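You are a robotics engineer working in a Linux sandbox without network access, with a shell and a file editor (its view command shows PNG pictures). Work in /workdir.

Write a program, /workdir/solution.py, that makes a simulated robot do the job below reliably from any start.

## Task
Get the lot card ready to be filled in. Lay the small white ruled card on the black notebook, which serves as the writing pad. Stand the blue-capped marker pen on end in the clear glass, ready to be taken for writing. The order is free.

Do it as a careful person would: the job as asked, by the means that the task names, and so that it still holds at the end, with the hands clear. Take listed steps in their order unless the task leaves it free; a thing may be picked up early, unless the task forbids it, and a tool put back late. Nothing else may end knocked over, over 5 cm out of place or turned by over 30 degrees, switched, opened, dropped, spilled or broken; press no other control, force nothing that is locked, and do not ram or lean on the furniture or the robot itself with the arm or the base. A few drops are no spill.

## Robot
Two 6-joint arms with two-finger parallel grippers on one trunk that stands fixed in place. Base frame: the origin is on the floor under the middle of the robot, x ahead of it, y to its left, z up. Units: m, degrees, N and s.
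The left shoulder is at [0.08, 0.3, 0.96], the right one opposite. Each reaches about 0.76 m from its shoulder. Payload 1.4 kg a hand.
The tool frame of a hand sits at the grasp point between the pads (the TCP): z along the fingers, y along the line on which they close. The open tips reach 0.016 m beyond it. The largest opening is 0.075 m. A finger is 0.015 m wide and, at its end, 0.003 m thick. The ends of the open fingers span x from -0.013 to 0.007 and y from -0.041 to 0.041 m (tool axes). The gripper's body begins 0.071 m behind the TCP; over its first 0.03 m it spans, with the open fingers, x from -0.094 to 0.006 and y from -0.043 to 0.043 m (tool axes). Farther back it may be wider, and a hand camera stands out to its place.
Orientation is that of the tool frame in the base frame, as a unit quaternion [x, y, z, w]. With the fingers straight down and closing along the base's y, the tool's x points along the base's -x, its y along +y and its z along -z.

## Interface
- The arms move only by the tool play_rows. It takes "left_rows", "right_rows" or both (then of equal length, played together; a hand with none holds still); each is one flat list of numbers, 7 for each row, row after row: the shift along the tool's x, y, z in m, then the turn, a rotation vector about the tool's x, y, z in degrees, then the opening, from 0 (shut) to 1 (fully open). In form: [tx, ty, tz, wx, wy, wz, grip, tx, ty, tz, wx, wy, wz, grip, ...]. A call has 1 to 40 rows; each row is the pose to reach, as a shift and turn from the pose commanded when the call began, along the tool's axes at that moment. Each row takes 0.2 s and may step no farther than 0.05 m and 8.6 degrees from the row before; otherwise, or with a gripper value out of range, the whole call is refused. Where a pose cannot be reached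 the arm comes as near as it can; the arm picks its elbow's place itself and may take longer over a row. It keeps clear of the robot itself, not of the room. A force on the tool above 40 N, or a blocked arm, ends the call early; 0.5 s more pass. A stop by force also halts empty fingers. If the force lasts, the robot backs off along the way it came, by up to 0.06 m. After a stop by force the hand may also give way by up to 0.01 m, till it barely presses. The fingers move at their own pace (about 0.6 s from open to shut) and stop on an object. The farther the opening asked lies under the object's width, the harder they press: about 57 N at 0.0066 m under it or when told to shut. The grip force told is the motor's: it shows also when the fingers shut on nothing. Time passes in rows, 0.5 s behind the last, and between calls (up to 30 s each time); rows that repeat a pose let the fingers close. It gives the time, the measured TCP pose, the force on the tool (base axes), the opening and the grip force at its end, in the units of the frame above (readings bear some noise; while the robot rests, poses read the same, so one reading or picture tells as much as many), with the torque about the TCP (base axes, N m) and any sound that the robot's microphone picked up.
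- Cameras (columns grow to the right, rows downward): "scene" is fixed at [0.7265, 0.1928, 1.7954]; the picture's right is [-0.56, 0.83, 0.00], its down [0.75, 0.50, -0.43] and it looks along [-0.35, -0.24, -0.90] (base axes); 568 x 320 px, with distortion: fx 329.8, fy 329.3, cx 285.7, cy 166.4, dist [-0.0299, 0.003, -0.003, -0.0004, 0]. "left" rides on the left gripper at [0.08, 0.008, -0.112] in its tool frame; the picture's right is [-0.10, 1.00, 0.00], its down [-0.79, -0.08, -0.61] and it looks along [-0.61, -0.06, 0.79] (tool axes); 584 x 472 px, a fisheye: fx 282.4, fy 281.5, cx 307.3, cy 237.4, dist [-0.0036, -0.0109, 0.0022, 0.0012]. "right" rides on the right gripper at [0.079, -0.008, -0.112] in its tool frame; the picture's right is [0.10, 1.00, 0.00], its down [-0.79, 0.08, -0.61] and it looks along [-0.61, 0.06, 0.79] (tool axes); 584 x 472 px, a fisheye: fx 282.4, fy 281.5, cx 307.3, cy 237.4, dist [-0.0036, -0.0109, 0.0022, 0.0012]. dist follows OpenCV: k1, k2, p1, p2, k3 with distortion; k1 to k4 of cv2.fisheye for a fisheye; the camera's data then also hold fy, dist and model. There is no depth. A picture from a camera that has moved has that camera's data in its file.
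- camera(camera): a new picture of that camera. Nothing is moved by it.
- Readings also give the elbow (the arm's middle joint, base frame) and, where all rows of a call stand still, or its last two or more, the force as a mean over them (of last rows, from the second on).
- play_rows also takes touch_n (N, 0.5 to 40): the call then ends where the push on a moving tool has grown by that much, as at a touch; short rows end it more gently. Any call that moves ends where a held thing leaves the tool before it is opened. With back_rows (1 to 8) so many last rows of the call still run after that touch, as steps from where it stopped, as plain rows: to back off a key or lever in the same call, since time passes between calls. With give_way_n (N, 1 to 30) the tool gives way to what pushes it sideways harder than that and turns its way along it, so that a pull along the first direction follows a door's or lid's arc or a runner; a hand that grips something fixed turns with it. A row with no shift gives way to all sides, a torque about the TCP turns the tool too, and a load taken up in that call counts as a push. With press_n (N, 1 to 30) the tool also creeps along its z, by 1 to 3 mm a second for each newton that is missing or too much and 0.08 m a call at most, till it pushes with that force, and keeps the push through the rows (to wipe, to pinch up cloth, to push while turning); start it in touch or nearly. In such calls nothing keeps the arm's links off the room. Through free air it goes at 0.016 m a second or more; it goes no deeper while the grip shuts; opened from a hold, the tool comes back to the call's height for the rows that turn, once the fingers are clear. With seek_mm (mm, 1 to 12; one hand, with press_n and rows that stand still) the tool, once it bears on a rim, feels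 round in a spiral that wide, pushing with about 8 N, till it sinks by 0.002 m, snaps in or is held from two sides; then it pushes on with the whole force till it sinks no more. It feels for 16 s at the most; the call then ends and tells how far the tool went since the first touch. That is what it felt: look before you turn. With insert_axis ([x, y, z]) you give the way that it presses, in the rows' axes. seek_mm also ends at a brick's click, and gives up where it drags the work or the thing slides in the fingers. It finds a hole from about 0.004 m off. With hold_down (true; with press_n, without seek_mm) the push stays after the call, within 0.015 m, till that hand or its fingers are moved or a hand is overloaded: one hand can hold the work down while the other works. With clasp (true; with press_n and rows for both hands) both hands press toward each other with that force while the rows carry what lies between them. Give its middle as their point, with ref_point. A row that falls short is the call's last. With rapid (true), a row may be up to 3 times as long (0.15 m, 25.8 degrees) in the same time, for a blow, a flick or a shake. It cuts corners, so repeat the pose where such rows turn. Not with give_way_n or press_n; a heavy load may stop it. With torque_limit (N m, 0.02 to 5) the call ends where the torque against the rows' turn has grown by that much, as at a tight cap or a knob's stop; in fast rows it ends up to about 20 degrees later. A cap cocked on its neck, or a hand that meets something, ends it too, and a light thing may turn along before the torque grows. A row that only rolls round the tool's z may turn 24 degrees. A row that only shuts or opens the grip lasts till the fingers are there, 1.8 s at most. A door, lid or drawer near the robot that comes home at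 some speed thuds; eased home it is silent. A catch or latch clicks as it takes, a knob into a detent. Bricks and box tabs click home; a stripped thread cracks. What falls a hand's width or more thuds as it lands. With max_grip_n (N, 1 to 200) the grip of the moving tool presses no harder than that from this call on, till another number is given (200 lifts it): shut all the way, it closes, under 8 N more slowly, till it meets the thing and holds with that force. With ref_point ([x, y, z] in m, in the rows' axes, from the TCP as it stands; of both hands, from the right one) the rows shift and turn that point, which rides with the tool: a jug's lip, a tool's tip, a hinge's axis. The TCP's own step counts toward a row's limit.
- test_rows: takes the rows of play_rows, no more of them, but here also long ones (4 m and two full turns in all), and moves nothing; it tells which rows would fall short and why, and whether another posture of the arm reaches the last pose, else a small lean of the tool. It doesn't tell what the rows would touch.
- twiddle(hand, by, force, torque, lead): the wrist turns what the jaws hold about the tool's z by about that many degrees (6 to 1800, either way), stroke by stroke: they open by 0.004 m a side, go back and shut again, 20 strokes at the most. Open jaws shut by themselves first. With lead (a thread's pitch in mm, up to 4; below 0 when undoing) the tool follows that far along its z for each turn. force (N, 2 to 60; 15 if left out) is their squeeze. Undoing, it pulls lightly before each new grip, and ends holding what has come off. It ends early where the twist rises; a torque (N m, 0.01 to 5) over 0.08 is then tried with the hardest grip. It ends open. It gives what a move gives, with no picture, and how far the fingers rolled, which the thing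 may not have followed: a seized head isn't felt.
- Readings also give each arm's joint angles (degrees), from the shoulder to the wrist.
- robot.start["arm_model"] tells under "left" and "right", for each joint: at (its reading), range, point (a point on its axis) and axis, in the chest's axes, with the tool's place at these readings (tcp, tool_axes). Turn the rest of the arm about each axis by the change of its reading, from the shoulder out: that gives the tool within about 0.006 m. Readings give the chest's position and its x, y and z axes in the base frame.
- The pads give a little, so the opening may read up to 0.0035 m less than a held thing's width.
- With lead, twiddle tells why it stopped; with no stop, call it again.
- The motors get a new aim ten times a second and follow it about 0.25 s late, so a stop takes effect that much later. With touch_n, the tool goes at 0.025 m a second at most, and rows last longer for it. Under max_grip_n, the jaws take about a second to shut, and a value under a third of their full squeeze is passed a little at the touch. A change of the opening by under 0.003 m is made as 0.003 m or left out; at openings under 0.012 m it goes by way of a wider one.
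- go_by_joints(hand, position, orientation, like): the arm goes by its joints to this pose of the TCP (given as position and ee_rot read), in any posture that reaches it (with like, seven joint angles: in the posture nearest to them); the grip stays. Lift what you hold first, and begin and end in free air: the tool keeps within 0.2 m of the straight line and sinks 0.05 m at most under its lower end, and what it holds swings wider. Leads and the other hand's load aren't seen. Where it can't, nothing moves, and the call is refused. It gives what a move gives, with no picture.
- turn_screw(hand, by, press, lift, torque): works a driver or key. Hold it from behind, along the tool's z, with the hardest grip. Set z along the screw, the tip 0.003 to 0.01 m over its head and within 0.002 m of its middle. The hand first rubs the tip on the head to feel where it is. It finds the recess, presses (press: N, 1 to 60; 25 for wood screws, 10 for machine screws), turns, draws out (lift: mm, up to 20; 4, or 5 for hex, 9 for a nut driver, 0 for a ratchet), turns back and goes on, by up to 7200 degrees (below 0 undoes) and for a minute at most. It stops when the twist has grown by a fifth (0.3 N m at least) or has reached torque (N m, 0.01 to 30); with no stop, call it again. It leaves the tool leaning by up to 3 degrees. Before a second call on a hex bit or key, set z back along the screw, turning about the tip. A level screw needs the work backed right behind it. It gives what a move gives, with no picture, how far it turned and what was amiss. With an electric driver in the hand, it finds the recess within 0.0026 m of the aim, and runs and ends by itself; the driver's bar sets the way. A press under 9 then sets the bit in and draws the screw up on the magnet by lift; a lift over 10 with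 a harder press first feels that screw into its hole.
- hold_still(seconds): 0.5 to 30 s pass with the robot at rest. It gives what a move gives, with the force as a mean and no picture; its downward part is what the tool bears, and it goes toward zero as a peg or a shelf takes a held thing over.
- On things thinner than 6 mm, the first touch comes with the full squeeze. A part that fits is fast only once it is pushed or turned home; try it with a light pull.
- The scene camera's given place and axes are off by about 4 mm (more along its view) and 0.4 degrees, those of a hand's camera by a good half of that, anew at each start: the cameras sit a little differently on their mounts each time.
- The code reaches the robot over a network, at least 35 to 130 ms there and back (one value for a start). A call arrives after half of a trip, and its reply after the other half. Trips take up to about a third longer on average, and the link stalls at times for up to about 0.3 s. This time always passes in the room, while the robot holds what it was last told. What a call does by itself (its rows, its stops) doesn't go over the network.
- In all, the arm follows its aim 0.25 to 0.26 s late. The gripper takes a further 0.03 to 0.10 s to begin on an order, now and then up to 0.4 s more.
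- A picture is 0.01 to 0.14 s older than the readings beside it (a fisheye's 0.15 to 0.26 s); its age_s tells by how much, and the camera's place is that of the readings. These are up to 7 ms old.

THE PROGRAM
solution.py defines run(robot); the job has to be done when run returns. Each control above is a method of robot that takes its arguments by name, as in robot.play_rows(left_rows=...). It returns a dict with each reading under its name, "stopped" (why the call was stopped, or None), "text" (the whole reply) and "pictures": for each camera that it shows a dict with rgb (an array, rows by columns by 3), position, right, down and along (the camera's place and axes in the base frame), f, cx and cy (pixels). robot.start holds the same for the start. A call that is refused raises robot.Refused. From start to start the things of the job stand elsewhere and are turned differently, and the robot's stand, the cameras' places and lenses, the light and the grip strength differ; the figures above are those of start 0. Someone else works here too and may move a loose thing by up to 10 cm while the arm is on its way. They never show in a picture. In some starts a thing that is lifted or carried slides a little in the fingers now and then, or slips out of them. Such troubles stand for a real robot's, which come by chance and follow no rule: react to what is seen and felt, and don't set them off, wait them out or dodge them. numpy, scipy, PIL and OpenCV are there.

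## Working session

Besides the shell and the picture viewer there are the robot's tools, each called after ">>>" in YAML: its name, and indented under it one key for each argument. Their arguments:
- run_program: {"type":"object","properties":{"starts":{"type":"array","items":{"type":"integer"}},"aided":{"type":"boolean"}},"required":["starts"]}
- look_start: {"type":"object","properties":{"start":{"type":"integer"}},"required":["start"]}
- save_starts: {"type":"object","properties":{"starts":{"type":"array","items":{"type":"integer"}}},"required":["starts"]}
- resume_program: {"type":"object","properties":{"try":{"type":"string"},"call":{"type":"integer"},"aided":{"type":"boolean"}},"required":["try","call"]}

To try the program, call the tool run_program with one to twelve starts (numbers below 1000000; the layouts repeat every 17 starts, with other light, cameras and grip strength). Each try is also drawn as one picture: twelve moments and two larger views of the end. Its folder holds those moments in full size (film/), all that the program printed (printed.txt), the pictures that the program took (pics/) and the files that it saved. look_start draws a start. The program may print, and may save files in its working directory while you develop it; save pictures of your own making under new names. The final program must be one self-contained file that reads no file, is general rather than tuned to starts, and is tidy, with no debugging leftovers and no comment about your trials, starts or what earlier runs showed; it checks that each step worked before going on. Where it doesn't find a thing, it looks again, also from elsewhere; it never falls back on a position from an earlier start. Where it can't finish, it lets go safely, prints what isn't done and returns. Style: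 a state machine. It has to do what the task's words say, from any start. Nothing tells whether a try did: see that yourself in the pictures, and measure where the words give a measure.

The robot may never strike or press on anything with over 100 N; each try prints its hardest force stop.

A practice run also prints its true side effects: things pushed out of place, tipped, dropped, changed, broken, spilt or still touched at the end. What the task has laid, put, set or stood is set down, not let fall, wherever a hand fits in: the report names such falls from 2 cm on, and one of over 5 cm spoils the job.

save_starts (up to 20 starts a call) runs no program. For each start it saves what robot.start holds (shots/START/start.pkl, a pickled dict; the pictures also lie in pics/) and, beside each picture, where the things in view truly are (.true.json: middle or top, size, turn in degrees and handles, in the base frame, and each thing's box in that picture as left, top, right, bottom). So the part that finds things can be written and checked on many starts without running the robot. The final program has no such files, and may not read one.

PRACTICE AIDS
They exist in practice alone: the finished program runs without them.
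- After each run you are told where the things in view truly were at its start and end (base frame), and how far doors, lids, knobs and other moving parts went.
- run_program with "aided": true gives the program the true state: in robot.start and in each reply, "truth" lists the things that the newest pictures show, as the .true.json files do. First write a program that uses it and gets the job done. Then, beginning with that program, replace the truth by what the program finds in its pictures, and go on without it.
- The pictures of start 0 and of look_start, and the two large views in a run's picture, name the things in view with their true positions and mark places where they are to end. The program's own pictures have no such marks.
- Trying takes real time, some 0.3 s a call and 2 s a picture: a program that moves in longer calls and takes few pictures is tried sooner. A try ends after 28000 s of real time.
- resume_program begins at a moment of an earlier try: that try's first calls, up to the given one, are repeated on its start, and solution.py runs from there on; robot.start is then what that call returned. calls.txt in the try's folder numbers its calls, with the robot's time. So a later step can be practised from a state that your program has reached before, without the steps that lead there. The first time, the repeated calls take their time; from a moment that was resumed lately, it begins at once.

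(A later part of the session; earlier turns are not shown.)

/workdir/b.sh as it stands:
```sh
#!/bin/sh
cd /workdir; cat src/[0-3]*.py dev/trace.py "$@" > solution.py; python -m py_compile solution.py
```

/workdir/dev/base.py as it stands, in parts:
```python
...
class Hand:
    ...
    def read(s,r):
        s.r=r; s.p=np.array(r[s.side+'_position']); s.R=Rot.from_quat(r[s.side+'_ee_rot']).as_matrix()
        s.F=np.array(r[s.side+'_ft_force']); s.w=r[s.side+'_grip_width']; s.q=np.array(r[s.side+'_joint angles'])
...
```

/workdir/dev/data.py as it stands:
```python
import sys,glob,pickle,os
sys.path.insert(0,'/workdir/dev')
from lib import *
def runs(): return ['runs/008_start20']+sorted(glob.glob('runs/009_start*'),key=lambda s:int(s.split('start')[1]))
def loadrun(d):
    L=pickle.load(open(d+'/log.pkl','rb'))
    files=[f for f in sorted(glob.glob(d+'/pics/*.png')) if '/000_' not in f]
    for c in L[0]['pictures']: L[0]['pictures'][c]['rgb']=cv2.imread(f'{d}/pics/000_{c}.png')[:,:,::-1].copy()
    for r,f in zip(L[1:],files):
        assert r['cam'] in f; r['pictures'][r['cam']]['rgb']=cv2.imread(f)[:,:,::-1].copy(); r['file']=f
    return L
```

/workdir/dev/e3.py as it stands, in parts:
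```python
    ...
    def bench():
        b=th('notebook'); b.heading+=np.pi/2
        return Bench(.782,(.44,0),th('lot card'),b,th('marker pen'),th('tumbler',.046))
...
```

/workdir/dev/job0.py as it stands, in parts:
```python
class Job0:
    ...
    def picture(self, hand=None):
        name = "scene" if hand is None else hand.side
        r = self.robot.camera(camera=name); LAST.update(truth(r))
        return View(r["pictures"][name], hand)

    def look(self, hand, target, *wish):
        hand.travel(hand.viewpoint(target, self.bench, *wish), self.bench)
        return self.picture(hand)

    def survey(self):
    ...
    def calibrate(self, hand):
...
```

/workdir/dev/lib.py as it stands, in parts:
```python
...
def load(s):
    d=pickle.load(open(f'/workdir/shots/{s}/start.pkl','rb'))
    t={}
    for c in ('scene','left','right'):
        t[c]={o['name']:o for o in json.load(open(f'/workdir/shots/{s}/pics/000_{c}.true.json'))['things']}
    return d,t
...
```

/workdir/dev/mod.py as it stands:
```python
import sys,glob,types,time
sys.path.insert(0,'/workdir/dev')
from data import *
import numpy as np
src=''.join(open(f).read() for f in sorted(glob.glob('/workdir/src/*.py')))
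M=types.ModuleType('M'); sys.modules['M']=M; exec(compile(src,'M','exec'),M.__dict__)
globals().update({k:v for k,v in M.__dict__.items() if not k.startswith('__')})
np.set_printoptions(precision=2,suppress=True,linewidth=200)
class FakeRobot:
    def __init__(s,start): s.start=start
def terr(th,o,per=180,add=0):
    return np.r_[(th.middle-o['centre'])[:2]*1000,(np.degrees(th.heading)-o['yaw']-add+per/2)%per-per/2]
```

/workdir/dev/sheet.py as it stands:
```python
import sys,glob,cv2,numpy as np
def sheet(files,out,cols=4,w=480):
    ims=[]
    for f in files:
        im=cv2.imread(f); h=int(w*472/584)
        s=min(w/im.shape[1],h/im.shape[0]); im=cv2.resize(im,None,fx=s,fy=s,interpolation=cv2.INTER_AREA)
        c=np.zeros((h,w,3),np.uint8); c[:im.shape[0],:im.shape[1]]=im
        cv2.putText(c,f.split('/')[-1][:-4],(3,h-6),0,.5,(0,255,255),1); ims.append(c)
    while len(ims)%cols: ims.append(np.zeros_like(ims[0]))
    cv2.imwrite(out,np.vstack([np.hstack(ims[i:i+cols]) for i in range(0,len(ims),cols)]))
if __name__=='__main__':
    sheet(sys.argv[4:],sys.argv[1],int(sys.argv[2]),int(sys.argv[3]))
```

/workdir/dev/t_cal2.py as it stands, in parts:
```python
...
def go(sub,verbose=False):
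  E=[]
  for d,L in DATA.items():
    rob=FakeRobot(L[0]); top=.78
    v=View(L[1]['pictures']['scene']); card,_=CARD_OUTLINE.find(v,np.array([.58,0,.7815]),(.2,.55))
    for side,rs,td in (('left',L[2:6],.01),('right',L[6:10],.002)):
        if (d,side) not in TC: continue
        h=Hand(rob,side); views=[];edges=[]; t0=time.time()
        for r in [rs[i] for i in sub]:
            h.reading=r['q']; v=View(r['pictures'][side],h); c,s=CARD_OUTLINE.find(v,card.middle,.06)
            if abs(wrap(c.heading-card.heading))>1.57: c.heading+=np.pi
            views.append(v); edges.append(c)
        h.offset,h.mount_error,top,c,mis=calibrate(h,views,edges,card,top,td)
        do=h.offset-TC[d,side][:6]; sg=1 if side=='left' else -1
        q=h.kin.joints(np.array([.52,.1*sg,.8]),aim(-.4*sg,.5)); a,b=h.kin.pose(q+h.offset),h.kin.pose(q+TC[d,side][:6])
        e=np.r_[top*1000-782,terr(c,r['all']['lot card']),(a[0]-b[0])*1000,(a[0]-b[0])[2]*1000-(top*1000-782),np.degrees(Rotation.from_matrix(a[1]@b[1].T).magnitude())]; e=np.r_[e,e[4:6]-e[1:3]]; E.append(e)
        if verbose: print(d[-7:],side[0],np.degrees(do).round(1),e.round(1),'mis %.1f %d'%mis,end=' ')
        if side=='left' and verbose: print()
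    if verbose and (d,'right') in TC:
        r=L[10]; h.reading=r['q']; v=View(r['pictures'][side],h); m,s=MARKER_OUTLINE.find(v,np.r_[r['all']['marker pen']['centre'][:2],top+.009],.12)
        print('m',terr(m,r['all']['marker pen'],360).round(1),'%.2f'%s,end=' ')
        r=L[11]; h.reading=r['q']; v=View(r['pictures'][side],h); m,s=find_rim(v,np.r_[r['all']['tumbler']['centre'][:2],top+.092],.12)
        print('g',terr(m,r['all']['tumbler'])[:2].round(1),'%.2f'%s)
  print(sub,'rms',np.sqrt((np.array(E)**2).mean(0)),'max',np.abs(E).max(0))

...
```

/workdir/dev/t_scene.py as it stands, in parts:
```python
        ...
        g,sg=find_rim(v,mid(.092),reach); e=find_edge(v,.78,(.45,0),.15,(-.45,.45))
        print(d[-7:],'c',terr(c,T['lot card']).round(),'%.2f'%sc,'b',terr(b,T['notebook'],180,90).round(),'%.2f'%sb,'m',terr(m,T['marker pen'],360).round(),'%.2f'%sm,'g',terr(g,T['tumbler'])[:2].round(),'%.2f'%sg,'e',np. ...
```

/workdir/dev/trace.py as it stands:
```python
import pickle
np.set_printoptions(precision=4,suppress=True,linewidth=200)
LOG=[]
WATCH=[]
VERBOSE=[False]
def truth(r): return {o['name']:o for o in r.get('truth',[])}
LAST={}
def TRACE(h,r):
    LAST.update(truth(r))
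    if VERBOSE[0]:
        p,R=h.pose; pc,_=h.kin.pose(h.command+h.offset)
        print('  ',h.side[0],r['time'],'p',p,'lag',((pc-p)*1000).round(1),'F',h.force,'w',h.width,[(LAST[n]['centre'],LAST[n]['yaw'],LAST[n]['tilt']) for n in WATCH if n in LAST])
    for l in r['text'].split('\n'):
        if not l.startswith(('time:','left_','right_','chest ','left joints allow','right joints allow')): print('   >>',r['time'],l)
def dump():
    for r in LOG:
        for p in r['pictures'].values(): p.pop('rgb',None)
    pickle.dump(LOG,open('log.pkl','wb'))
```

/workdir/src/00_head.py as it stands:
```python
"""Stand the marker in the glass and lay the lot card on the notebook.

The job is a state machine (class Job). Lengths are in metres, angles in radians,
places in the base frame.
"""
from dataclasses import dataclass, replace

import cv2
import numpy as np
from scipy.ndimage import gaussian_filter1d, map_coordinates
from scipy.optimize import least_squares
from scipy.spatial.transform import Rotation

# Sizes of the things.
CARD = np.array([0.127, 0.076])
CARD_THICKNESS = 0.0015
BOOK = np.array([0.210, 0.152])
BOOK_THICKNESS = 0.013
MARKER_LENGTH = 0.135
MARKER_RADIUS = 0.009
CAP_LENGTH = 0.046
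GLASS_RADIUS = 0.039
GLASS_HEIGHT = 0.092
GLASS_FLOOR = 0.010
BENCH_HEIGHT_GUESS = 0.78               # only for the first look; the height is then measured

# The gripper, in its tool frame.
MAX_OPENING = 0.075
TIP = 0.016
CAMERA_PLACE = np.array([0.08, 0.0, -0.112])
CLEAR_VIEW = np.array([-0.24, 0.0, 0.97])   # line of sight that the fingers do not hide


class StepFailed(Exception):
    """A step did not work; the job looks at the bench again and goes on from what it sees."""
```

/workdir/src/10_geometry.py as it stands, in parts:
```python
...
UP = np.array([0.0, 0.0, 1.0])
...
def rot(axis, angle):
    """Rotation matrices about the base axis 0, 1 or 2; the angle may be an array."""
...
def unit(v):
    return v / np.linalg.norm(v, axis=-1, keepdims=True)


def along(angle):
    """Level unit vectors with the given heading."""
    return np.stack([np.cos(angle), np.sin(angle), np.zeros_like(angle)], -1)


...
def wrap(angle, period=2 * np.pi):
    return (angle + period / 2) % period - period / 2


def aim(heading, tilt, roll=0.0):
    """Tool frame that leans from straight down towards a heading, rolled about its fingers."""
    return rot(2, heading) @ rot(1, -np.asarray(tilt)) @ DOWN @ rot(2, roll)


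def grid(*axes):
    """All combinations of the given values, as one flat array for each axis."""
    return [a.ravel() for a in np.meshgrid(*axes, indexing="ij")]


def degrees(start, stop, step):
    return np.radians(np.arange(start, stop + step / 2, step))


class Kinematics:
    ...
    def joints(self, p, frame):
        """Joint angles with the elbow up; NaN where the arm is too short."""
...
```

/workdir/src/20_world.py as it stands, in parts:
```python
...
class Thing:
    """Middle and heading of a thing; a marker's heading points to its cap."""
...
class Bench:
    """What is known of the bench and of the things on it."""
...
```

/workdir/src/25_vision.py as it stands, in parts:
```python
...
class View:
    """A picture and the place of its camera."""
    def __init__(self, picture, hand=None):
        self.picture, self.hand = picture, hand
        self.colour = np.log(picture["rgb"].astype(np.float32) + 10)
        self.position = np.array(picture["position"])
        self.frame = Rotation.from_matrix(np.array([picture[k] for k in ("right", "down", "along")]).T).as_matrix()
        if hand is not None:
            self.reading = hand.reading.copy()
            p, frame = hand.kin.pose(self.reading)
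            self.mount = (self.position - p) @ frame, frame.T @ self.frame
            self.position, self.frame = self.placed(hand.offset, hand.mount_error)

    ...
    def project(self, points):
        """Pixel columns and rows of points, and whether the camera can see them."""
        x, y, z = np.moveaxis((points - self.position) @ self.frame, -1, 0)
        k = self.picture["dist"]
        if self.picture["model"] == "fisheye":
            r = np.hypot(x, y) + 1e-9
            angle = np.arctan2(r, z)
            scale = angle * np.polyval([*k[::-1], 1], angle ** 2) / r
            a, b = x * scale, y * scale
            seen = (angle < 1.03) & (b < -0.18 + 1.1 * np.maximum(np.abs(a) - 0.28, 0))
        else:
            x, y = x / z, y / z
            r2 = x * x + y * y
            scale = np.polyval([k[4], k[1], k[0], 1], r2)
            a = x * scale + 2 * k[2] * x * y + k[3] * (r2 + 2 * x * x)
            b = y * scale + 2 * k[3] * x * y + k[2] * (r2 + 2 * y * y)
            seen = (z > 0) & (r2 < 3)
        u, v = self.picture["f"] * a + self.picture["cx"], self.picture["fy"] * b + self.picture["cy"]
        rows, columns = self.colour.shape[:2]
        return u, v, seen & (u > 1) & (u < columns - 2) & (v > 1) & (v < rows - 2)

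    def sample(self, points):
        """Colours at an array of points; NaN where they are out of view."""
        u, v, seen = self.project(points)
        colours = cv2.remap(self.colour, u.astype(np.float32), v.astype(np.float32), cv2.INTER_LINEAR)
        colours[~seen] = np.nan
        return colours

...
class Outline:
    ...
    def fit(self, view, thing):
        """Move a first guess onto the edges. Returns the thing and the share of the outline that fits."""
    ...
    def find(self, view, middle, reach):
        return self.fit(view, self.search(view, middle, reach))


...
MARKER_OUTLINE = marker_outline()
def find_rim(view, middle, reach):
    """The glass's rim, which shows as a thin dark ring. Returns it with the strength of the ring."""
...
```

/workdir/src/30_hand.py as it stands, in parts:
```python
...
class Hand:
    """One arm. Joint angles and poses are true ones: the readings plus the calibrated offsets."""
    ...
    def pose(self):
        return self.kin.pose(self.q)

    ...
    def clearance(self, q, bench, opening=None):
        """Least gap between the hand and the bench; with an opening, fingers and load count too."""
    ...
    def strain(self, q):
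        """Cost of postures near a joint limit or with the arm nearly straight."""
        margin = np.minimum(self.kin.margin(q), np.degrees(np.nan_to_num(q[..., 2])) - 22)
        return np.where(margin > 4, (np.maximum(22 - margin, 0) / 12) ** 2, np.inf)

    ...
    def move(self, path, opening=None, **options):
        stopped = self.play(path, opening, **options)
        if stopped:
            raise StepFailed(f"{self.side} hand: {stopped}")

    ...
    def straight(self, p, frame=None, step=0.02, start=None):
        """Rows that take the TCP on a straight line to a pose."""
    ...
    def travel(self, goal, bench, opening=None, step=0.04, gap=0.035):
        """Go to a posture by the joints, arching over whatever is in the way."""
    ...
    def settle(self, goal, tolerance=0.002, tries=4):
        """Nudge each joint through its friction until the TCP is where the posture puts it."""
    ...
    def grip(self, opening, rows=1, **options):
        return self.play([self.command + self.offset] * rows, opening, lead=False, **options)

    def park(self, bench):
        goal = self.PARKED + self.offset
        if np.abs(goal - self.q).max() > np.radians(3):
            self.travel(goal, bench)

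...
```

```bash
cd /workdir && python - <<'E'
s=open('src/25_vision.py').read()
s=s.replace("""            self.reading = hand.reading.copy()
""","""            self.reading, self.opening = hand.reading.copy(), hand.width
""")
s=s.replace("""        x, y, z = np.moveaxis((points - self.position) @ self.frame, -1, 0)
        k = self.picture["dist"]""","""        rays = (points - self.position) @ self.frame
        x, y, z = np.moveaxis(rays, -1, 0)
        k = self.picture["dist"]""")
s=s.replace("""            seen = (angle < 1.03) & (b < -0.18 + 1.1 * np.maximum(np.abs(a) - 0.28, 0))""","""            seen = (angle < 1.03) & ~self.behind_gripper(rays)""")
s=s.replace('''    def sample(self, points):''','''    def behind_gripper(self, rays):
        """Which lines of sight meet the fingers or the palm, judged where they cross the fingers' front."""
        origin, way = self.mount[0], rays @ self.mount[1].T
        slope = way[..., 1:] / np.maximum(-way[..., :1], 1e-6)
        y, z = np.moveaxis(origin[1:] + (origin[0] - 0.005) * slope, -1, 0)
        depth = TIP + 0.005 - z
        between = (np.maximum(np.abs(y), np.abs(y + 0.3 * depth * slope[..., 0])) < self.opening / 2 - 0.003) & (depth < 0.065)
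        beside = (np.abs(y) > self.opening / 2 + 0.007 + 0.45 * depth) & (depth < 0.065)
        return (depth > 0) & ~between & ~beside

    def sample(self, points):''')
open('src/25_vision.py','w').write(s)
E
cat > src/35_plan.py <<'E'


# ---------------------------------------------------------------- planning

def tip_drop(frame, opening):
    """How far the lowest point of the fingertips lies under the TCP."""
    slope = frame[..., 2, :]
    return -TIP * slope[..., 2] + 0.004 * np.abs(slope[..., 0]) + (opening / 2 + 0.003) * np.abs(slope[..., 1])


def pose_cost(hand, bench, p, frame, gap, opening=None):
    """Strain of the arm at these poses; infinite out of reach or too near to something."""
    q = hand.kin.joints(p, frame)
    cost = hand.strain(q)
    fine = np.isfinite(cost)
    cost[fine] += np.where(hand.clearance(q[fine], bench, opening) > gap, 0, np.inf)
    return cost


def plan_standing(hand, bench, foot, way):
    """How to stand a held marker in the glass, given its foot and the way to it in the tool frame.

    Returns the cost, the TCP with the foot on the glass's floor, and the tool frame."""
    heading, side_lean, fore_lean = grid(degrees(-180, 170, 10), degrees(-7, 7, 7), degrees(-14, 14, 7))
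    upright = Rotation.align_vectors([-UP, [0, 1, 0]], [way, [0, 1, 0]], [100, 1])[0].as_matrix()
    frame = rot(2, heading) @ rot(0, side_lean) @ rot(1, fore_lean) @ upright
    shaft = -frame @ way
    floor = bench.glass.middle - (GLASS_HEIGHT - GLASS_FLOOR) * (UP + shaft * [0.5, 0.5, 0])
    p = floor - frame @ foot
    cost = (pose_cost(hand, bench, p, frame, 0.015) + pose_cost(hand, bench, p + OVER_GLASS * shaft, frame, 0.03)
            + 25 * (side_lean ** 2 + fore_lean ** 2))
    best = cost.argmin()
    return cost[best], p[best], frame[best]


def plan_marker_grasp(hand, bench, to_stand=True):
    """How to take the lying marker near one end so that it can be stood in the glass.

    Returns the cost, the TCP, the tool frame and the heading from the held end to the foot."""
    marker, rest = bench.marker, replace(bench, marker=None)
    best = np.inf, None, None, None
    by_butt, bank = grid([0, 1], degrees(-25, 25, 5))
    heading = marker.heading + np.pi * (1 - by_butt)
    for roll, slope in zip(*grid([0, np.pi], degrees(-20, 50, 10))):
        frame = rot(2, heading) @ rot(0, bank) @ aim(0, slope, roll)
        back = (tip_drop(frame, 2 * MARKER_RADIUS) - MARKER_RADIUS) / -frame[:, 2, 2]
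        p = marker.middle - along(heading) * (MARKER_LENGTH / 2 - MARKER_HOLD) - back[:, None] * frame[..., 2]
        cost = (pose_cost(hand, rest, p, frame, 0.008) + pose_cost(hand, rest, p + 0.025 * UP, frame, 0.008, MARKER_OPENING)
                + pose_cost(hand, rest, p + OVER_MARKER * UP, frame, 0.015, MARKER_OPENING)
                + 30 * bank ** 2 + (slope - 0.3) ** 2 + 1.5 * by_butt)
        k = cost.argmin()
        if cost[k] < best[0] and to_stand:
            way = along(heading[k]) @ frame[k]
            cost += plan_standing(hand, rest, (marker.middle - p[k]) @ frame[k] + way * MARKER_LENGTH / 2, way)[0]
        if cost[k] < best[0]:
            best = cost[k], p[k], frame[k], heading[k]
    return best
E
python - <<'E'
s=open('/workdir/src/00_head.py').read()
s=s.replace('''

class StepFailed''','''
# The handling.
MARKER_HOLD = 0.022                     # from the held end of the marker to the fingers
MARKER_OPENING = 0.05
OVER_MARKER = 0.06
OVER_GLASS = 0.105


class StepFailed''')
open('/workdir/src/00_head.py','w').write(s)
E
cat > dev/t_plan.py <<'E'
from mod import *
def tb(t):
    th=lambda n,dz=0,da=0: Thing(np.array(t[n]['centre'])+[0,0,dz],np.radians(t[n]['yaw']+da))
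    return Bench(.782,(.44 if t['lot card']['centre'][0]<9 else 0,0),th('lot card'),th('notebook',.0065,90),th('marker pen'),th('tumbler',.046))
def pose_s(h,p,R): return 'q'+str(np.degrees(h.kin.joints(p,R)).round().astype(int))
if __name__=='__main__':
  for s in range(17):
    d,t=load(s); t={**t['left'],**t['right'],**t['scene']}; b=tb(t); rob=FakeRobot(d)
    for side in ('right',):
        h=Hand(rob,side); t0=time.time(); c,p,R,hd=plan_marker_grasp(h,b)
        if p is None: print(s,side,'none'); continue
        way=along(hd)@R; c2,p2,R2=plan_standing(h,replace(b,marker=None),(b.marker.middle-p)@R+way*.0675,way)
        print(s,'%.1f %.1f'%(c,c2),'cap' if abs(wrap(hd-b.marker.heading))>1 else 'butt',way,'bank %.0f'%np.degrees(np.arcsin(R[2,1])),pose_s(h,p,R),pose_s(h,p2,R2),'lean %.0f'%np.degrees(np.arccos(-(R2@way)[2]*.99999)),'%.1fs'%(time.time()-t0))
E
python dev/t_plan.py
python - <<'E'
import sys; sys.path.insert(0,'/workdir/dev')
from mod import *
L=loadrun('runs/009_start4'); ims=[]
for side,r in (('left',L[2]),('right',L[6])):
    h=Hand(FakeRobot(L[0]),side); h.reading=r['q']; v=View(r['pictures'][side],h)
    d=unit(np.random.randn(400000,3)); u,vv,seen=v.project(v.position+d); im=r['pictures'][side]['rgb'][:,:,::-1].copy(); im=np.clip(im*1.5,0,255).astype(np.uint8)
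    k=seen; im[vv[k].astype(int),u[k].astype(int)]=(255,200,0); ims.append(im)
cv2.imwrite('v/a.png',np.hstack(ims))
E
```

```text
0 2.9 2.5 cap [-1. -0. -0.] bank -5 q[ 21  52  70  53  93 -50] q[-18  57  81  73  16  59] lean 14 0.0s
1 1.9 1.8 cap [-0.87 -0.    0.5 ] bank 0 q[ 23  40  95  31 116  60] q[  32   67   45   47  148 -106] lean 7 0.0s
2 1.6 0.1 butt [-0.87  0.    0.5 ] bank 0 q[ 21  45  85  34 116  56] q[-27  52  75  49  30  95] lean 0 0.0s
3 4.2 0.1 cap [1. 0. 0.] bank 20 q[ 1 66 47 47 86 80] q[-28  42 118 -69  22   0] lean 0 0.0s
4 0.2 0.0 cap [0.87 0.   0.5 ] bank 0 q[ 1 65 58 53 60 99] q[  5  29  96  30 147  62] lean 0 0.0s
5 1.0 0.8 cap [-0.77  0.    0.64] bank 0 q[ 23  29 120  -8 101  14] q[  12   57   58   49  138 -102] lean 7 0.0s
6 0.4 0.4 cap [-0.87  0.    0.5 ] bank 0 q[ 32  38  99  25 114  49] q[-15  59  61  51  30 101] lean 0 0.0s
7 1.6 0.0 butt [-0.87  0.    0.5 ] bank 0 q[ 32  57  63  46 117  61] q[ 17  52  74  49 150 -96] lean 0 0.0s
8 2.5 0.0 butt [-0.87  0.    0.5 ] bank -10 q[ 15  45  88  18  80 -35] q[-18  47  83  46  30  94] lean 0 0.0s
9 0.2 0.0 cap [0.94 0.   0.34] bank -5 q[ 34  64  54  57 110 -91] q[ 20  18 123  -4 152  43] lean 0 0.0s
10 0.7 0.7 cap [-0.87 -0.    0.5 ] bank 0 q[ 35  40  94  34 117  64] q[  15   58   63   43  149 -100] lean 7 0.0s
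11 1.8 0.1 butt [-0.77 -0.    0.64] bank 0 q[ 40  59  62  33 122  47] q[ 19  38  91  49 140 -91] lean 0 0.0s
12 4.1 4.1 cap [-0.87  0.    0.5 ] bank 0 q[ 7 50 77 23 87 -5] q[-20  74  38  41  26 112] lean 10 0.0s
13 1.8 0.3 butt [-0.94 -0.    0.34] bank 0 q[ 34  49  76  43 106  51] q[ 19  62  62  53 160 -93] lean 0 0.0s
14 1.1 0.0 cap [ 1.  0. -0.] bank -10 q[ 30  63  51  57  94 -64] q[ 25  50  99 -59 155   0] lean 0 0.1s
15 0.3 0.3 cap [-0.94 -0.    0.34] bank 0 q[ 26  40  93  31 101  33] q[-16  60  66  44  20 100] lean 0 0.0s
16 0.6 0.0 cap [ 1.  0. -0.] bank 5 q[16 62 53 61 89 78] q[-25  46 108 -64  25   0] lean 0 0.0s
```

View /workdir/v/a.png

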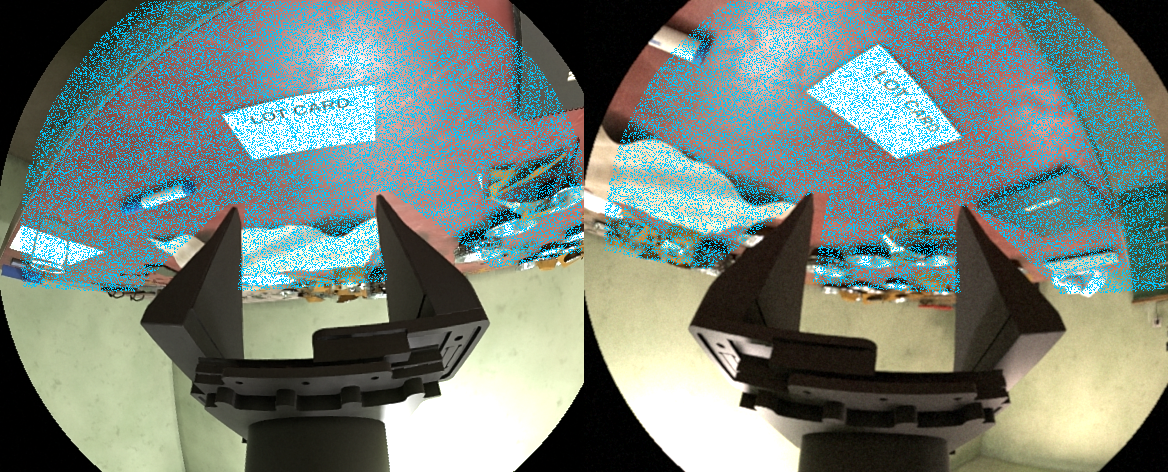

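```bash
cd /workdir && cat > dev/e5.py <<'E'
def show(tag,h,*names):
    print(tag,'t',h.pose[0].round(4),'w',h.width,[(n,LAST[n]['centre'],LAST[n]['yaw'],LAST[n]['tilt']) for n in names])
def run(robot):
    j=Job0(robot); j.survey(); h=j.right; j.calibrate(h); b=j.bench
    v=j.look(h,b.glass.middle,.5,0,0,.2); b.glass,s=find_rim(v,np.r_[b.glass.middle[:2],b.top+GLASS_HEIGHT],.12); print('glass',s,b.glass.middle-LAST['tumbler']['centre'])
    v=j.look(h,b.marker.middle,.5,0,0,.22); b.marker,s=MARKER_OUTLINE.find(v,np.r_[b.marker.middle[:2],b.top+MARKER_RADIUS],.12); print('marker',s,b.marker.middle-LAST['marker pen']['centre'])
    c,p,R,hd=plan_marker_grasp(h,b); way=along(hd)@R; print('plan',c,way,np.degrees(np.arcsin(R[2,1])))
    q=h.kin.joints(p+OVER_MARKER*UP,R); h.travel(q,b,MARKER_OPENING); h.settle(q)
    v=j.picture(h); m,s=MARKER_OUTLINE.fit(v,b.marker); print('over',s,m.middle-b.marker.middle); show('over',h,'marker pen')
    h.move(h.straight(p-.002*UP,R,.015)); show('down',h,'marker pen'); print(h.pose[0]-p)
    h.grip(0.0); show('grip',h,'marker pen')
    p1,R1=h.pose; foot=(b.marker.middle+along(hd)*MARKER_LENGTH/2-p1)@R1; way=along(hd)@R1
    h.move(h.straight(p+OVER_MARKER*UP,R,.02)); show('lift',h,'marker pen'); b.marker=None
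    j.picture(h)
    h.load=np.c_[foot-np.outer(np.linspace(.005,.13,6),way),np.full(6,.01)]
    c,p,R=plan_standing(h,b,foot,way); shaft=-R@way
    q=h.kin.joints(p+OVER_GLASS*shaft,R); h.travel(q,b,gap=.02); h.settle(q,.003); show('hover',h,'marker pen','tumbler')
    p1,R1=h.pose; print('expected middle',p1+R1@(foot-way*MARKER_LENGTH/2))
    j.picture(h); j.picture()
    h.move(h.straight(p+.012*shaft,R,.02)); show('in',h,'marker pen','tumbler')
    for d in (.004,-.004,-.01):
        h.move(h.straight(p+d*shaft,R,.01)); show('in%d'%(d*1000),h,'marker pen'); print(((h.pose[0]-p)*1000).round(1),h.force)
    h.grip(.05,2); show('open',h,'marker pen','tumbler'); h.load=np.zeros((0,4))
    h.move(h.straight(p+.07*shaft,R,.02)); show('up',h,'marker pen','tumbler'); b.marker_stands=True
    j.look(h,b.glass.middle,.5,0,0,.24); h.park(b); j.picture(); show('end',h,'marker pen','tumbler')
E
./b.sh dev/job0.py dev/e5.py
```

```text
(no output)
```

>>> run_program:
  starts: [0,3,4]
  aided: true

```text
start 0: the program ran to its end; ended at 53 s after 33 calls; force stops 0; side effects: none; picture: runs/011_start0/film.png
truly, at the start (base frame, m): lot card middle [0.613, 0.03, 0.783], turned -113.0 degrees; notebook middle [0.554, 0.275, 0.788], turned -164.0 degrees; marker pen middle [0.516, -0.134, 0.791], turned -109.0 degrees; tumbler middle [0.481, -0.27, 0.828], turned 128.0 degrees; paper offcut middle [0.752, 0.273, 0.785], turned -90.0 degrees; paper offcut middle [0.763, 0.218, 0.787], turned -89.0 degrees; paper offcut middle [0.773, 0.28, 0.787], turned -90.0 degrees; paper offcut middle [0.77, 0.316, 0.809], turned -99.0 degrees; paper offcut middle [0.766, 0.329, 0.784], turned -90.0 degrees; long paper trimming middle [0.786, 0.26,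 0.792], its own corners [[0.718, 0.316, 0.79], [0.75, 0.27, 0.796], [0.86, 0.21, 0.785], [0.729, 0.325, 0.789]], 100% lying open; paper offcut middle [0.784, 0.274, 0.789], turned -89.0 degrees; kitchen scale tare button middle [0.494, 0.685, 0.801], slid to -0.0 (shut 0.0, open 0.002); paper offcut middle [0.801, 0.237, 0.787], turned -90.0 degrees
truly, at the end (base frame, m): lot card middle [0.613, 0.03, 0.783], turned -113.0 degrees; notebook middle [0.554, 0.275, 0.788], turned -164.0 degrees; marker pen middle [0.484, -0.28, 0.854], turned -86.0 degrees; tumbler middle [0.486, -0.269, 0.828], turned 122.0 degrees; kitchen scale tare button middle [0.494, 0.685, 0.801], slid to -0.0 (shut 0.0, open 0.002); kitchen scale middle [0.58, 0.74, 0.791], turned -90.0 degrees; large carrier bag middle [0.575, -0.757, 0.782], its own corners [[0.455, -0.6, 0.782], [0.455, -0.92, 0.782], [0.695, -0.92, 0.782], [0.695, -0.6, 0.784]], 100% lying open
truly, parts that move: kitchen scale tare button slides from 0 (shut) to 2 (open) mm: -0 at the start, -0 to -0 on the way, -0 at the end
right [ 0.2 -1.1  1.3 -1.6  0.3  0.5] top 0.782038114821055 card [0.0047 0.0023 0.0005] 0.3982508482085846
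glass 0.39560616 [-0.0037  0.0013  0.046 ]
marker 1.0 [0.0014 0.0031 0.    ]
plan 2.8220517113565564 [-1.  0.  0.] -5.0
over 1.0 [ 0.0015 -0.0005  0.    ]
over t [ 0.5019 -0.1741  0.8597] w 0.05 [('marker pen', [0.516, -0.134, 0.791], -109.0, 0)]
down t [ 0.5029 -0.1733  0.8034] w 0.05 [('marker pen', [0.516, -0.134, 0.791], -109.0, 0)]
[0.0006 0.0006 0.0043]
grip t [ 0.4978 -0.1723  0.801 ] w 0.0183 [('marker pen', [0.509, -0.131, 0.791], -109.0, 10)]
lift t [ 0.5019 -0.174   0.8564] w 0.0183 [('marker pen', [0.513, -0.131, 0.846], -109.0, 10)]
hover t [ 0.4841 -0.3015  1.0061] w 0.0183 [('marker pen', [0.48, -0.297, 0.96], -79.0, 76), ('tumbler', [0.481, -0.27, 0.828], 128.0, 0)]
expected middle [ 0.4887 -0.2989  0.9595]
in t [ 0.4768 -0.2803  0.9199] w 0.0183 [('marker pen', [0.472, -0.277, 0.873], -78.0, 76), ('tumbler', [0.481, -0.27, 0.828], 128.0, 0)]
in4 t [ 0.4775 -0.2761  0.9168] w 0.0183 [('marker pen', [0.474, -0.273, 0.871], -81.0, 77)]
[ 2.1  1.3 12.6] [-4.  -3.6  4. ]
in-4 t [ 0.4784 -0.2733  0.9151] w 0.0183 [('marker pen', [0.475, -0.27, 0.868], -86.0, 77)]
[ 3.   4.  10.8] [-4.2 -4.   5.9]
in-10 t [ 0.4787 -0.2738  0.9157] w 0.0183 [('marker pen', [0.476, -0.271, 0.869], -85.0, 78)]
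[ 3.3  3.5 11.5] [-5.  -4.2  7.5]
open t [ 0.4788 -0.273   0.9116] w 0.0503 [('marker pen', [0.484, -0.28, 0.854], -86.0, 57), ('tumbler', [0.486, -0.269, 0.828], 121.0, 0)]
up t [ 0.4797 -0.2929  0.9702] w 0.0503 [('marker pen', [0.484, -0.28, 0.854], -86.0, 57), ('tumbler', [0.486, -0.269, 0.828], 122.0, 0)]
end t [ 0.2638 -0.5935  0.9459] w 0.0503 [('marker pen', [0.484, -0.28, 0.854], -86.0, 57), ('tumbler', [0.486, -0.269, 0.828], 122.0, 0)]

start 3: the program ran to its end; ended at 63 s after 38 calls; force stops 0; side effects: none; picture: runs/011_start3/film.png
truly, at the start (base frame, m): lot card middle [0.588, 0.018, 0.783], turned 21.0 degrees; notebook middle [0.57, 0.29, 0.788], turned 174.0 degrees; marker pen middle [0.635, -0.192, 0.791], turned -78.0 degrees; tumbler middle [0.559, -0.382, 0.828], turned -100.0 degrees; paper offcut middle [0.763, 0.318, 0.787], turned -89.0 degrees; paper offcut middle [0.752, 0.373, 0.785], turned -90.0 degrees; paper offcut middle [0.773, 0.38, 0.787], turned -90.0 degrees; long paper trimming middle [0.786, 0.36, 0.792], its own corners [[0.718, 0.416, 0.79], [0.75, 0.37, 0.796], [0.86, 0.31, 0.785], [0.729, 0.425, 0.789]], 100% lying open; paper offcut middle [0.77, 0.416, 0.809], turned -99.0 degrees; paper offcut middle [0.796, 0.295, 0.785], turned -86.0 degrees; large carrier bag middle [0.575, -0.657, 0.782], its own corners [[0.455, -0.5, 0.782], [0.455, -0.82, 0.782], [0.695, -0.82, 0.782], [0.695, -0.5, 0.784]], 100% lying open; paper offcut middle [0.801, 0.337, 0.787], turned -90.0 degrees; paper offcut middle [0.784, 0.374, 0.789], turned -89.0 degrees; paper offcut middle [0.766, 0.429, 0.784], turned -90.0 degrees
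truly, at the end (base frame, m): lot card middle [0.588, 0.018, 0.783], turned 21.0 degrees; notebook middle [0.57, 0.29, 0.788], turned 174.0 degrees; marker pen middle [0.556, -0.384, 0.861], turned 32.0 degrees; tumbler middle [0.559, -0.382, 0.828], turned -100.0 degrees; kitchen scale tare button middle [0.494, 0.785, 0.801], slid to -0.0 (shut 0.0, open 0.002); large carrier bag middle [0.575, -0.657, 0.782], its own corners [[0.455, -0.5, 0.782], [0.455, -0.82, 0.782], [0.695, -0.82, 0.782], [0.695, -0.5, 0.784]], 100% lying open; kitchen scale middle [0.58, 0.84, 0.791], turned -90.0 degrees
truly, parts that move: kitchen scale tare button slides from 0 (shut) to 2 (open) mm: -0 at the start, -0 to -0 on the way, -0 at the end
right [ 0.3 -0.5  0.6 -0.6  1.4  1.3] top 0.7834567856758287 card [ 0.003  -0.0021  0.002 ] 0.41282843637811034
glass 0.90955544 [-0.     -0.0035  0.0475]
marker 0.5909090909090909 [ 0.0083 -0.0009  0.0015]
plan 5.395331356258868 [-0.9848 -0.      0.1736] -20.0
over 0.9090909090909091 [-0.0025 -0.005   0.    ]
over t [ 0.6519 -0.2399  0.8661] w 0.0502 [('marker pen', [0.635, -0.192, 0.791], -78.0, 0)]
down t [ 0.6516 -0.2391  0.8079] w 0.0502 [('marker pen', [0.635, -0.192, 0.791], -78.0, 0)]
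[0.001  0.0009 0.0048]
grip t [ 0.6506 -0.2392  0.8033] w 0.0172 [('marker pen', [0.641, -0.19, 0.791], -78.0, 10)]
lift t [ 0.6484 -0.2409  0.8529] w 0.0172 [('marker pen', [0.637, -0.189, 0.841], -77.0, 12)]
hover t [ 0.5646 -0.3752  1.0104] w 0.0172 [('marker pen', [0.566, -0.371, 0.958], 51.0, 83), ('tumbler', [0.559, -0.382, 0.828], -100.0, 0)]
expected middle [ 0.5676 -0.3706  0.9626]
in t [ 0.5594 -0.3865  0.9144] w 0.0172 [('marker pen', [0.561, -0.38, 0.862], 50.0, 84), ('tumbler', [0.559, -0.382, 0.828], -100.0, 0)]
in4 t [ 0.5578 -0.3875  0.914 ] w 0.0172 [('marker pen', [0.56, -0.38, 0.862], 53.0, 84)]
[0.2 0.  5.8] [-4.8  8.3  0.6]
in-4 t [ 0.5571 -0.388   0.913 ] w 0.0172 [('marker pen', [0.56, -0.381, 0.862], 52.0, 84)]
[-0.5 -0.5  4.8] [-0.2  1.6  3.2]
in-10 t [ 0.5573 -0.3909  0.9129] w 0.0172 [('marker pen', [0.56, -0.382, 0.862], 47.0, 85)]
[-0.2 -3.4  4.7] [-0.3 -3.1  3.4]
open t [ 0.5571 -0.3899  0.9149] w 0.0502 [('marker pen', [0.554, -0.387, 0.862], -134.0, 92), ('tumbler', [0.559, -0.382, 0.828], -100.0, 0)]
up t [ 0.5622 -0.3814  0.9773] w 0.0502 [('marker pen', [0.556, -0.385, 0.862], -103.0, 90), ('tumbler', [0.559, -0.382, 0.828], -100.0, 0)]
end t [ 0.2644 -0.5927  0.9486] w 0.0502 [('marker pen', [0.556, -0.384, 0.861], 32.0, 90), ('tumbler', [0.559, -0.382, 0.828], -100.0, 0)]

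start 4: the program ran to its end; ended at 54 s after 34 calls; force stops 0; side effects: none; picture: runs/011_start4/film.png
truly, at the start (base frame, m): lot card middle [0.573, 0.104, 0.783], turned 77.0 degrees; notebook middle [0.539, 0.405, 0.788], turned -171.0 degrees; marker pen middle [0.584, -0.124, 0.791], turned -97.0 degrees; tumbler middle [0.515, -0.385, 0.828], turned -62.0 degrees; paper offcut middle [0.763, 0.318, 0.787], turned -89.0 degrees; paper offcut middle [0.752, 0.373, 0.785], turned -90.0 degrees; paper offcut middle [0.773, 0.38, 0.787], turned -90.0 degrees; long paper trimming middle [0.786, 0.36, 0.792], its own corners [[0.718, 0.416, 0.79], [0.75, 0.37, 0.796], [0.86, 0.31, 0.785], [0.729, 0.425, 0.789]], 100% lying open; paper offcut middle [0.796, 0.295, 0.785], turned -86.0 degrees; paper offcut middle [0.77, 0.416, 0.809], turned -99.0 degrees; paper offcut middle [0.801, 0.337, 0.787], turned -90.0 degrees; paper offcut middle [0.784, 0.374, 0.789], turned -89.0 degrees; paper offcut middle [0.766, 0.429, 0.784], turned -90.0 degrees; large carrier bag middle [0.575, -0.657, 0.782], its own corners [[0.455, -0.5, 0.782], [0.455, -0.82, 0.782], [0.695, -0.82, 0.782], [0.695, -0.5, 0.784]], 100% lying open
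truly, at the end (base frame, m): lot card middle [0.573, 0.104, 0.783], turned 77.0 degrees; notebook middle [0.539, 0.405, 0.788], turned -171.0 degrees; marker pen middle [0.514, -0.391, 0.861], turned -66.0 degrees; tumbler middle [0.515, -0.385, 0.828], turned -62.0 degrees; kitchen scale tare button middle [0.494, 0.785, 0.801], slid to -0.0 (shut 0.0, open 0.002); large carrier bag middle [0.575, -0.657, 0.782], its own corners [[0.455, -0.5, 0.782], [0.455, -0.82, 0.782], [0.695, -0.82, 0.782], [0.695, -0.5, 0.784]], 100% lying open; kitchen scale middle [0.58, 0.84, 0.791], turned -90.0 degrees
truly, parts that move: kitchen scale tare button slides from 0 (shut) to 2 (open) mm: -0 at the start, -0 to -0 on the way, -0 at the end
right [ 0.4 -0.2  0.5 -0.2  1.3  2.1] top 0.7834443952010496 card [-0.0026 -0.0041  0.0019] 0.6257338097616375
glass 0.98157585 [-0.0045 -0.0025  0.0474]
marker 0.6363636363636364 [-0.0027 -0.0012  0.0014]
plan 0.16611612261322561 [0.766  0.     0.6428] 4.510253797870547e-15
over 0.9090909090909091 [0.0027 0.0035 0.    ]
over t [ 0.5741 -0.176   0.8571] w 0.05 [('marker pen', [0.584, -0.124, 0.791], -97.0, 0)]
down t [ 0.5756 -0.1734  0.8013] w 0.05 [('marker pen', [0.584, -0.124, 0.791], -97.0, 0)]
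[0.0002 0.0018 0.003 ]
grip t [ 0.5746 -0.173   0.8008] w 0.0189 [('marker pen', [0.582, -0.123, 0.792], -97.0, 0)]
lift t [ 0.5752 -0.1764  0.8546] w 0.0189 [('marker pen', [0.582, -0.124, 0.843], -97.0, 0)]
hover t [ 0.5043 -0.3798  1.0126] w 0.0189 [('marker pen', [0.508, -0.387, 0.962], -91.0, 89), ('tumbler', [0.515, -0.385, 0.828], -62.0, 0)]
expected middle [ 0.5075 -0.3873  0.9642]
in t [ 0.5048 -0.3805  0.9198] w 0.0189 [('marker pen', [0.509, -0.387, 0.869], -100.0, 89), ('tumbler', [0.515, -0.385, 0.828], -62.0, 0)]
in4 t [ 0.5053 -0.379   0.9124] w 0.0189 [('marker pen', [0.509, -0.388, 0.862], -90.0, 89)]
[-1.4  1.   3.1] [-1.5  0.4  0.9]
in-4 t [ 0.5071 -0.3809  0.9117] w 0.0189 [('marker pen', [0.511, -0.389, 0.861], -162.0, 90)]
[ 0.5 -0.9  2.5] [1.5 0.3 5.8]
in-10 t [ 0.5074 -0.3823  0.9109] w 0.0189 [('marker pen', [0.513, -0.39, 0.862], 155.0, 91)]
[ 0.8 -2.3  1.6] [3.8 3.1 7.3]
open t [ 0.5054 -0.3815  0.9029] w 0.05 [('marker pen', [0.514, -0.391, 0.862], -159.0, 90), ('tumbler', [0.515, -0.385, 0.828], -62.0, 0)]
up t [ 0.5075 -0.3791  0.9793] w 0.05 [('marker pen', [0.514, -0.391, 0.861], -66.0, 90), ('tumbler', [0.515, -0.385, 0.828], -62.0, 0)]
end t [ 0.2631 -0.5936  0.948 ] w 0.05 [('marker pen', [0.514, -0.391, 0.861], -66.0, 90), ('tumbler', [0.515, -0.385, 0.828], -62.0, 0)]
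```

```bash
cd /workdir && ls runs/011_start0/film runs/011_start0/pics | tr '\n' ' '; python dev/sheet.py v/a.png 4 480 $(for s in 0 3 4; do ls runs/011_start$s/pics/*.png | tail -6 | head -4; done)
```

```text
runs/011_start0/film: 00_0s.png 01_5s.png 02_5s.png 03_11s.png 04_17s.png 05_23s.png 06_34s.png 07_35s.png 08_41s.png 09_50s.png 10_53s.png 11_53s.png  runs/011_start0/pics: 000_left.json 000_left.png 000_right.json 000_right.png 000_scene.json 000_scene.png 004_scene.json 004_scene.png 007_right.json 007_right.png 009_right.json 009_right.png 012_right.json 012_right.png 014_right.json 014_right.png 017_right.json 017_right.png 019_right.json 019_right.png 024_right.json 024_right.png 028_right.json 028_right.png 029_scene.json 029_scene.png 039_right.json 039_right.png 041_scene.json 041_scene.png 
```

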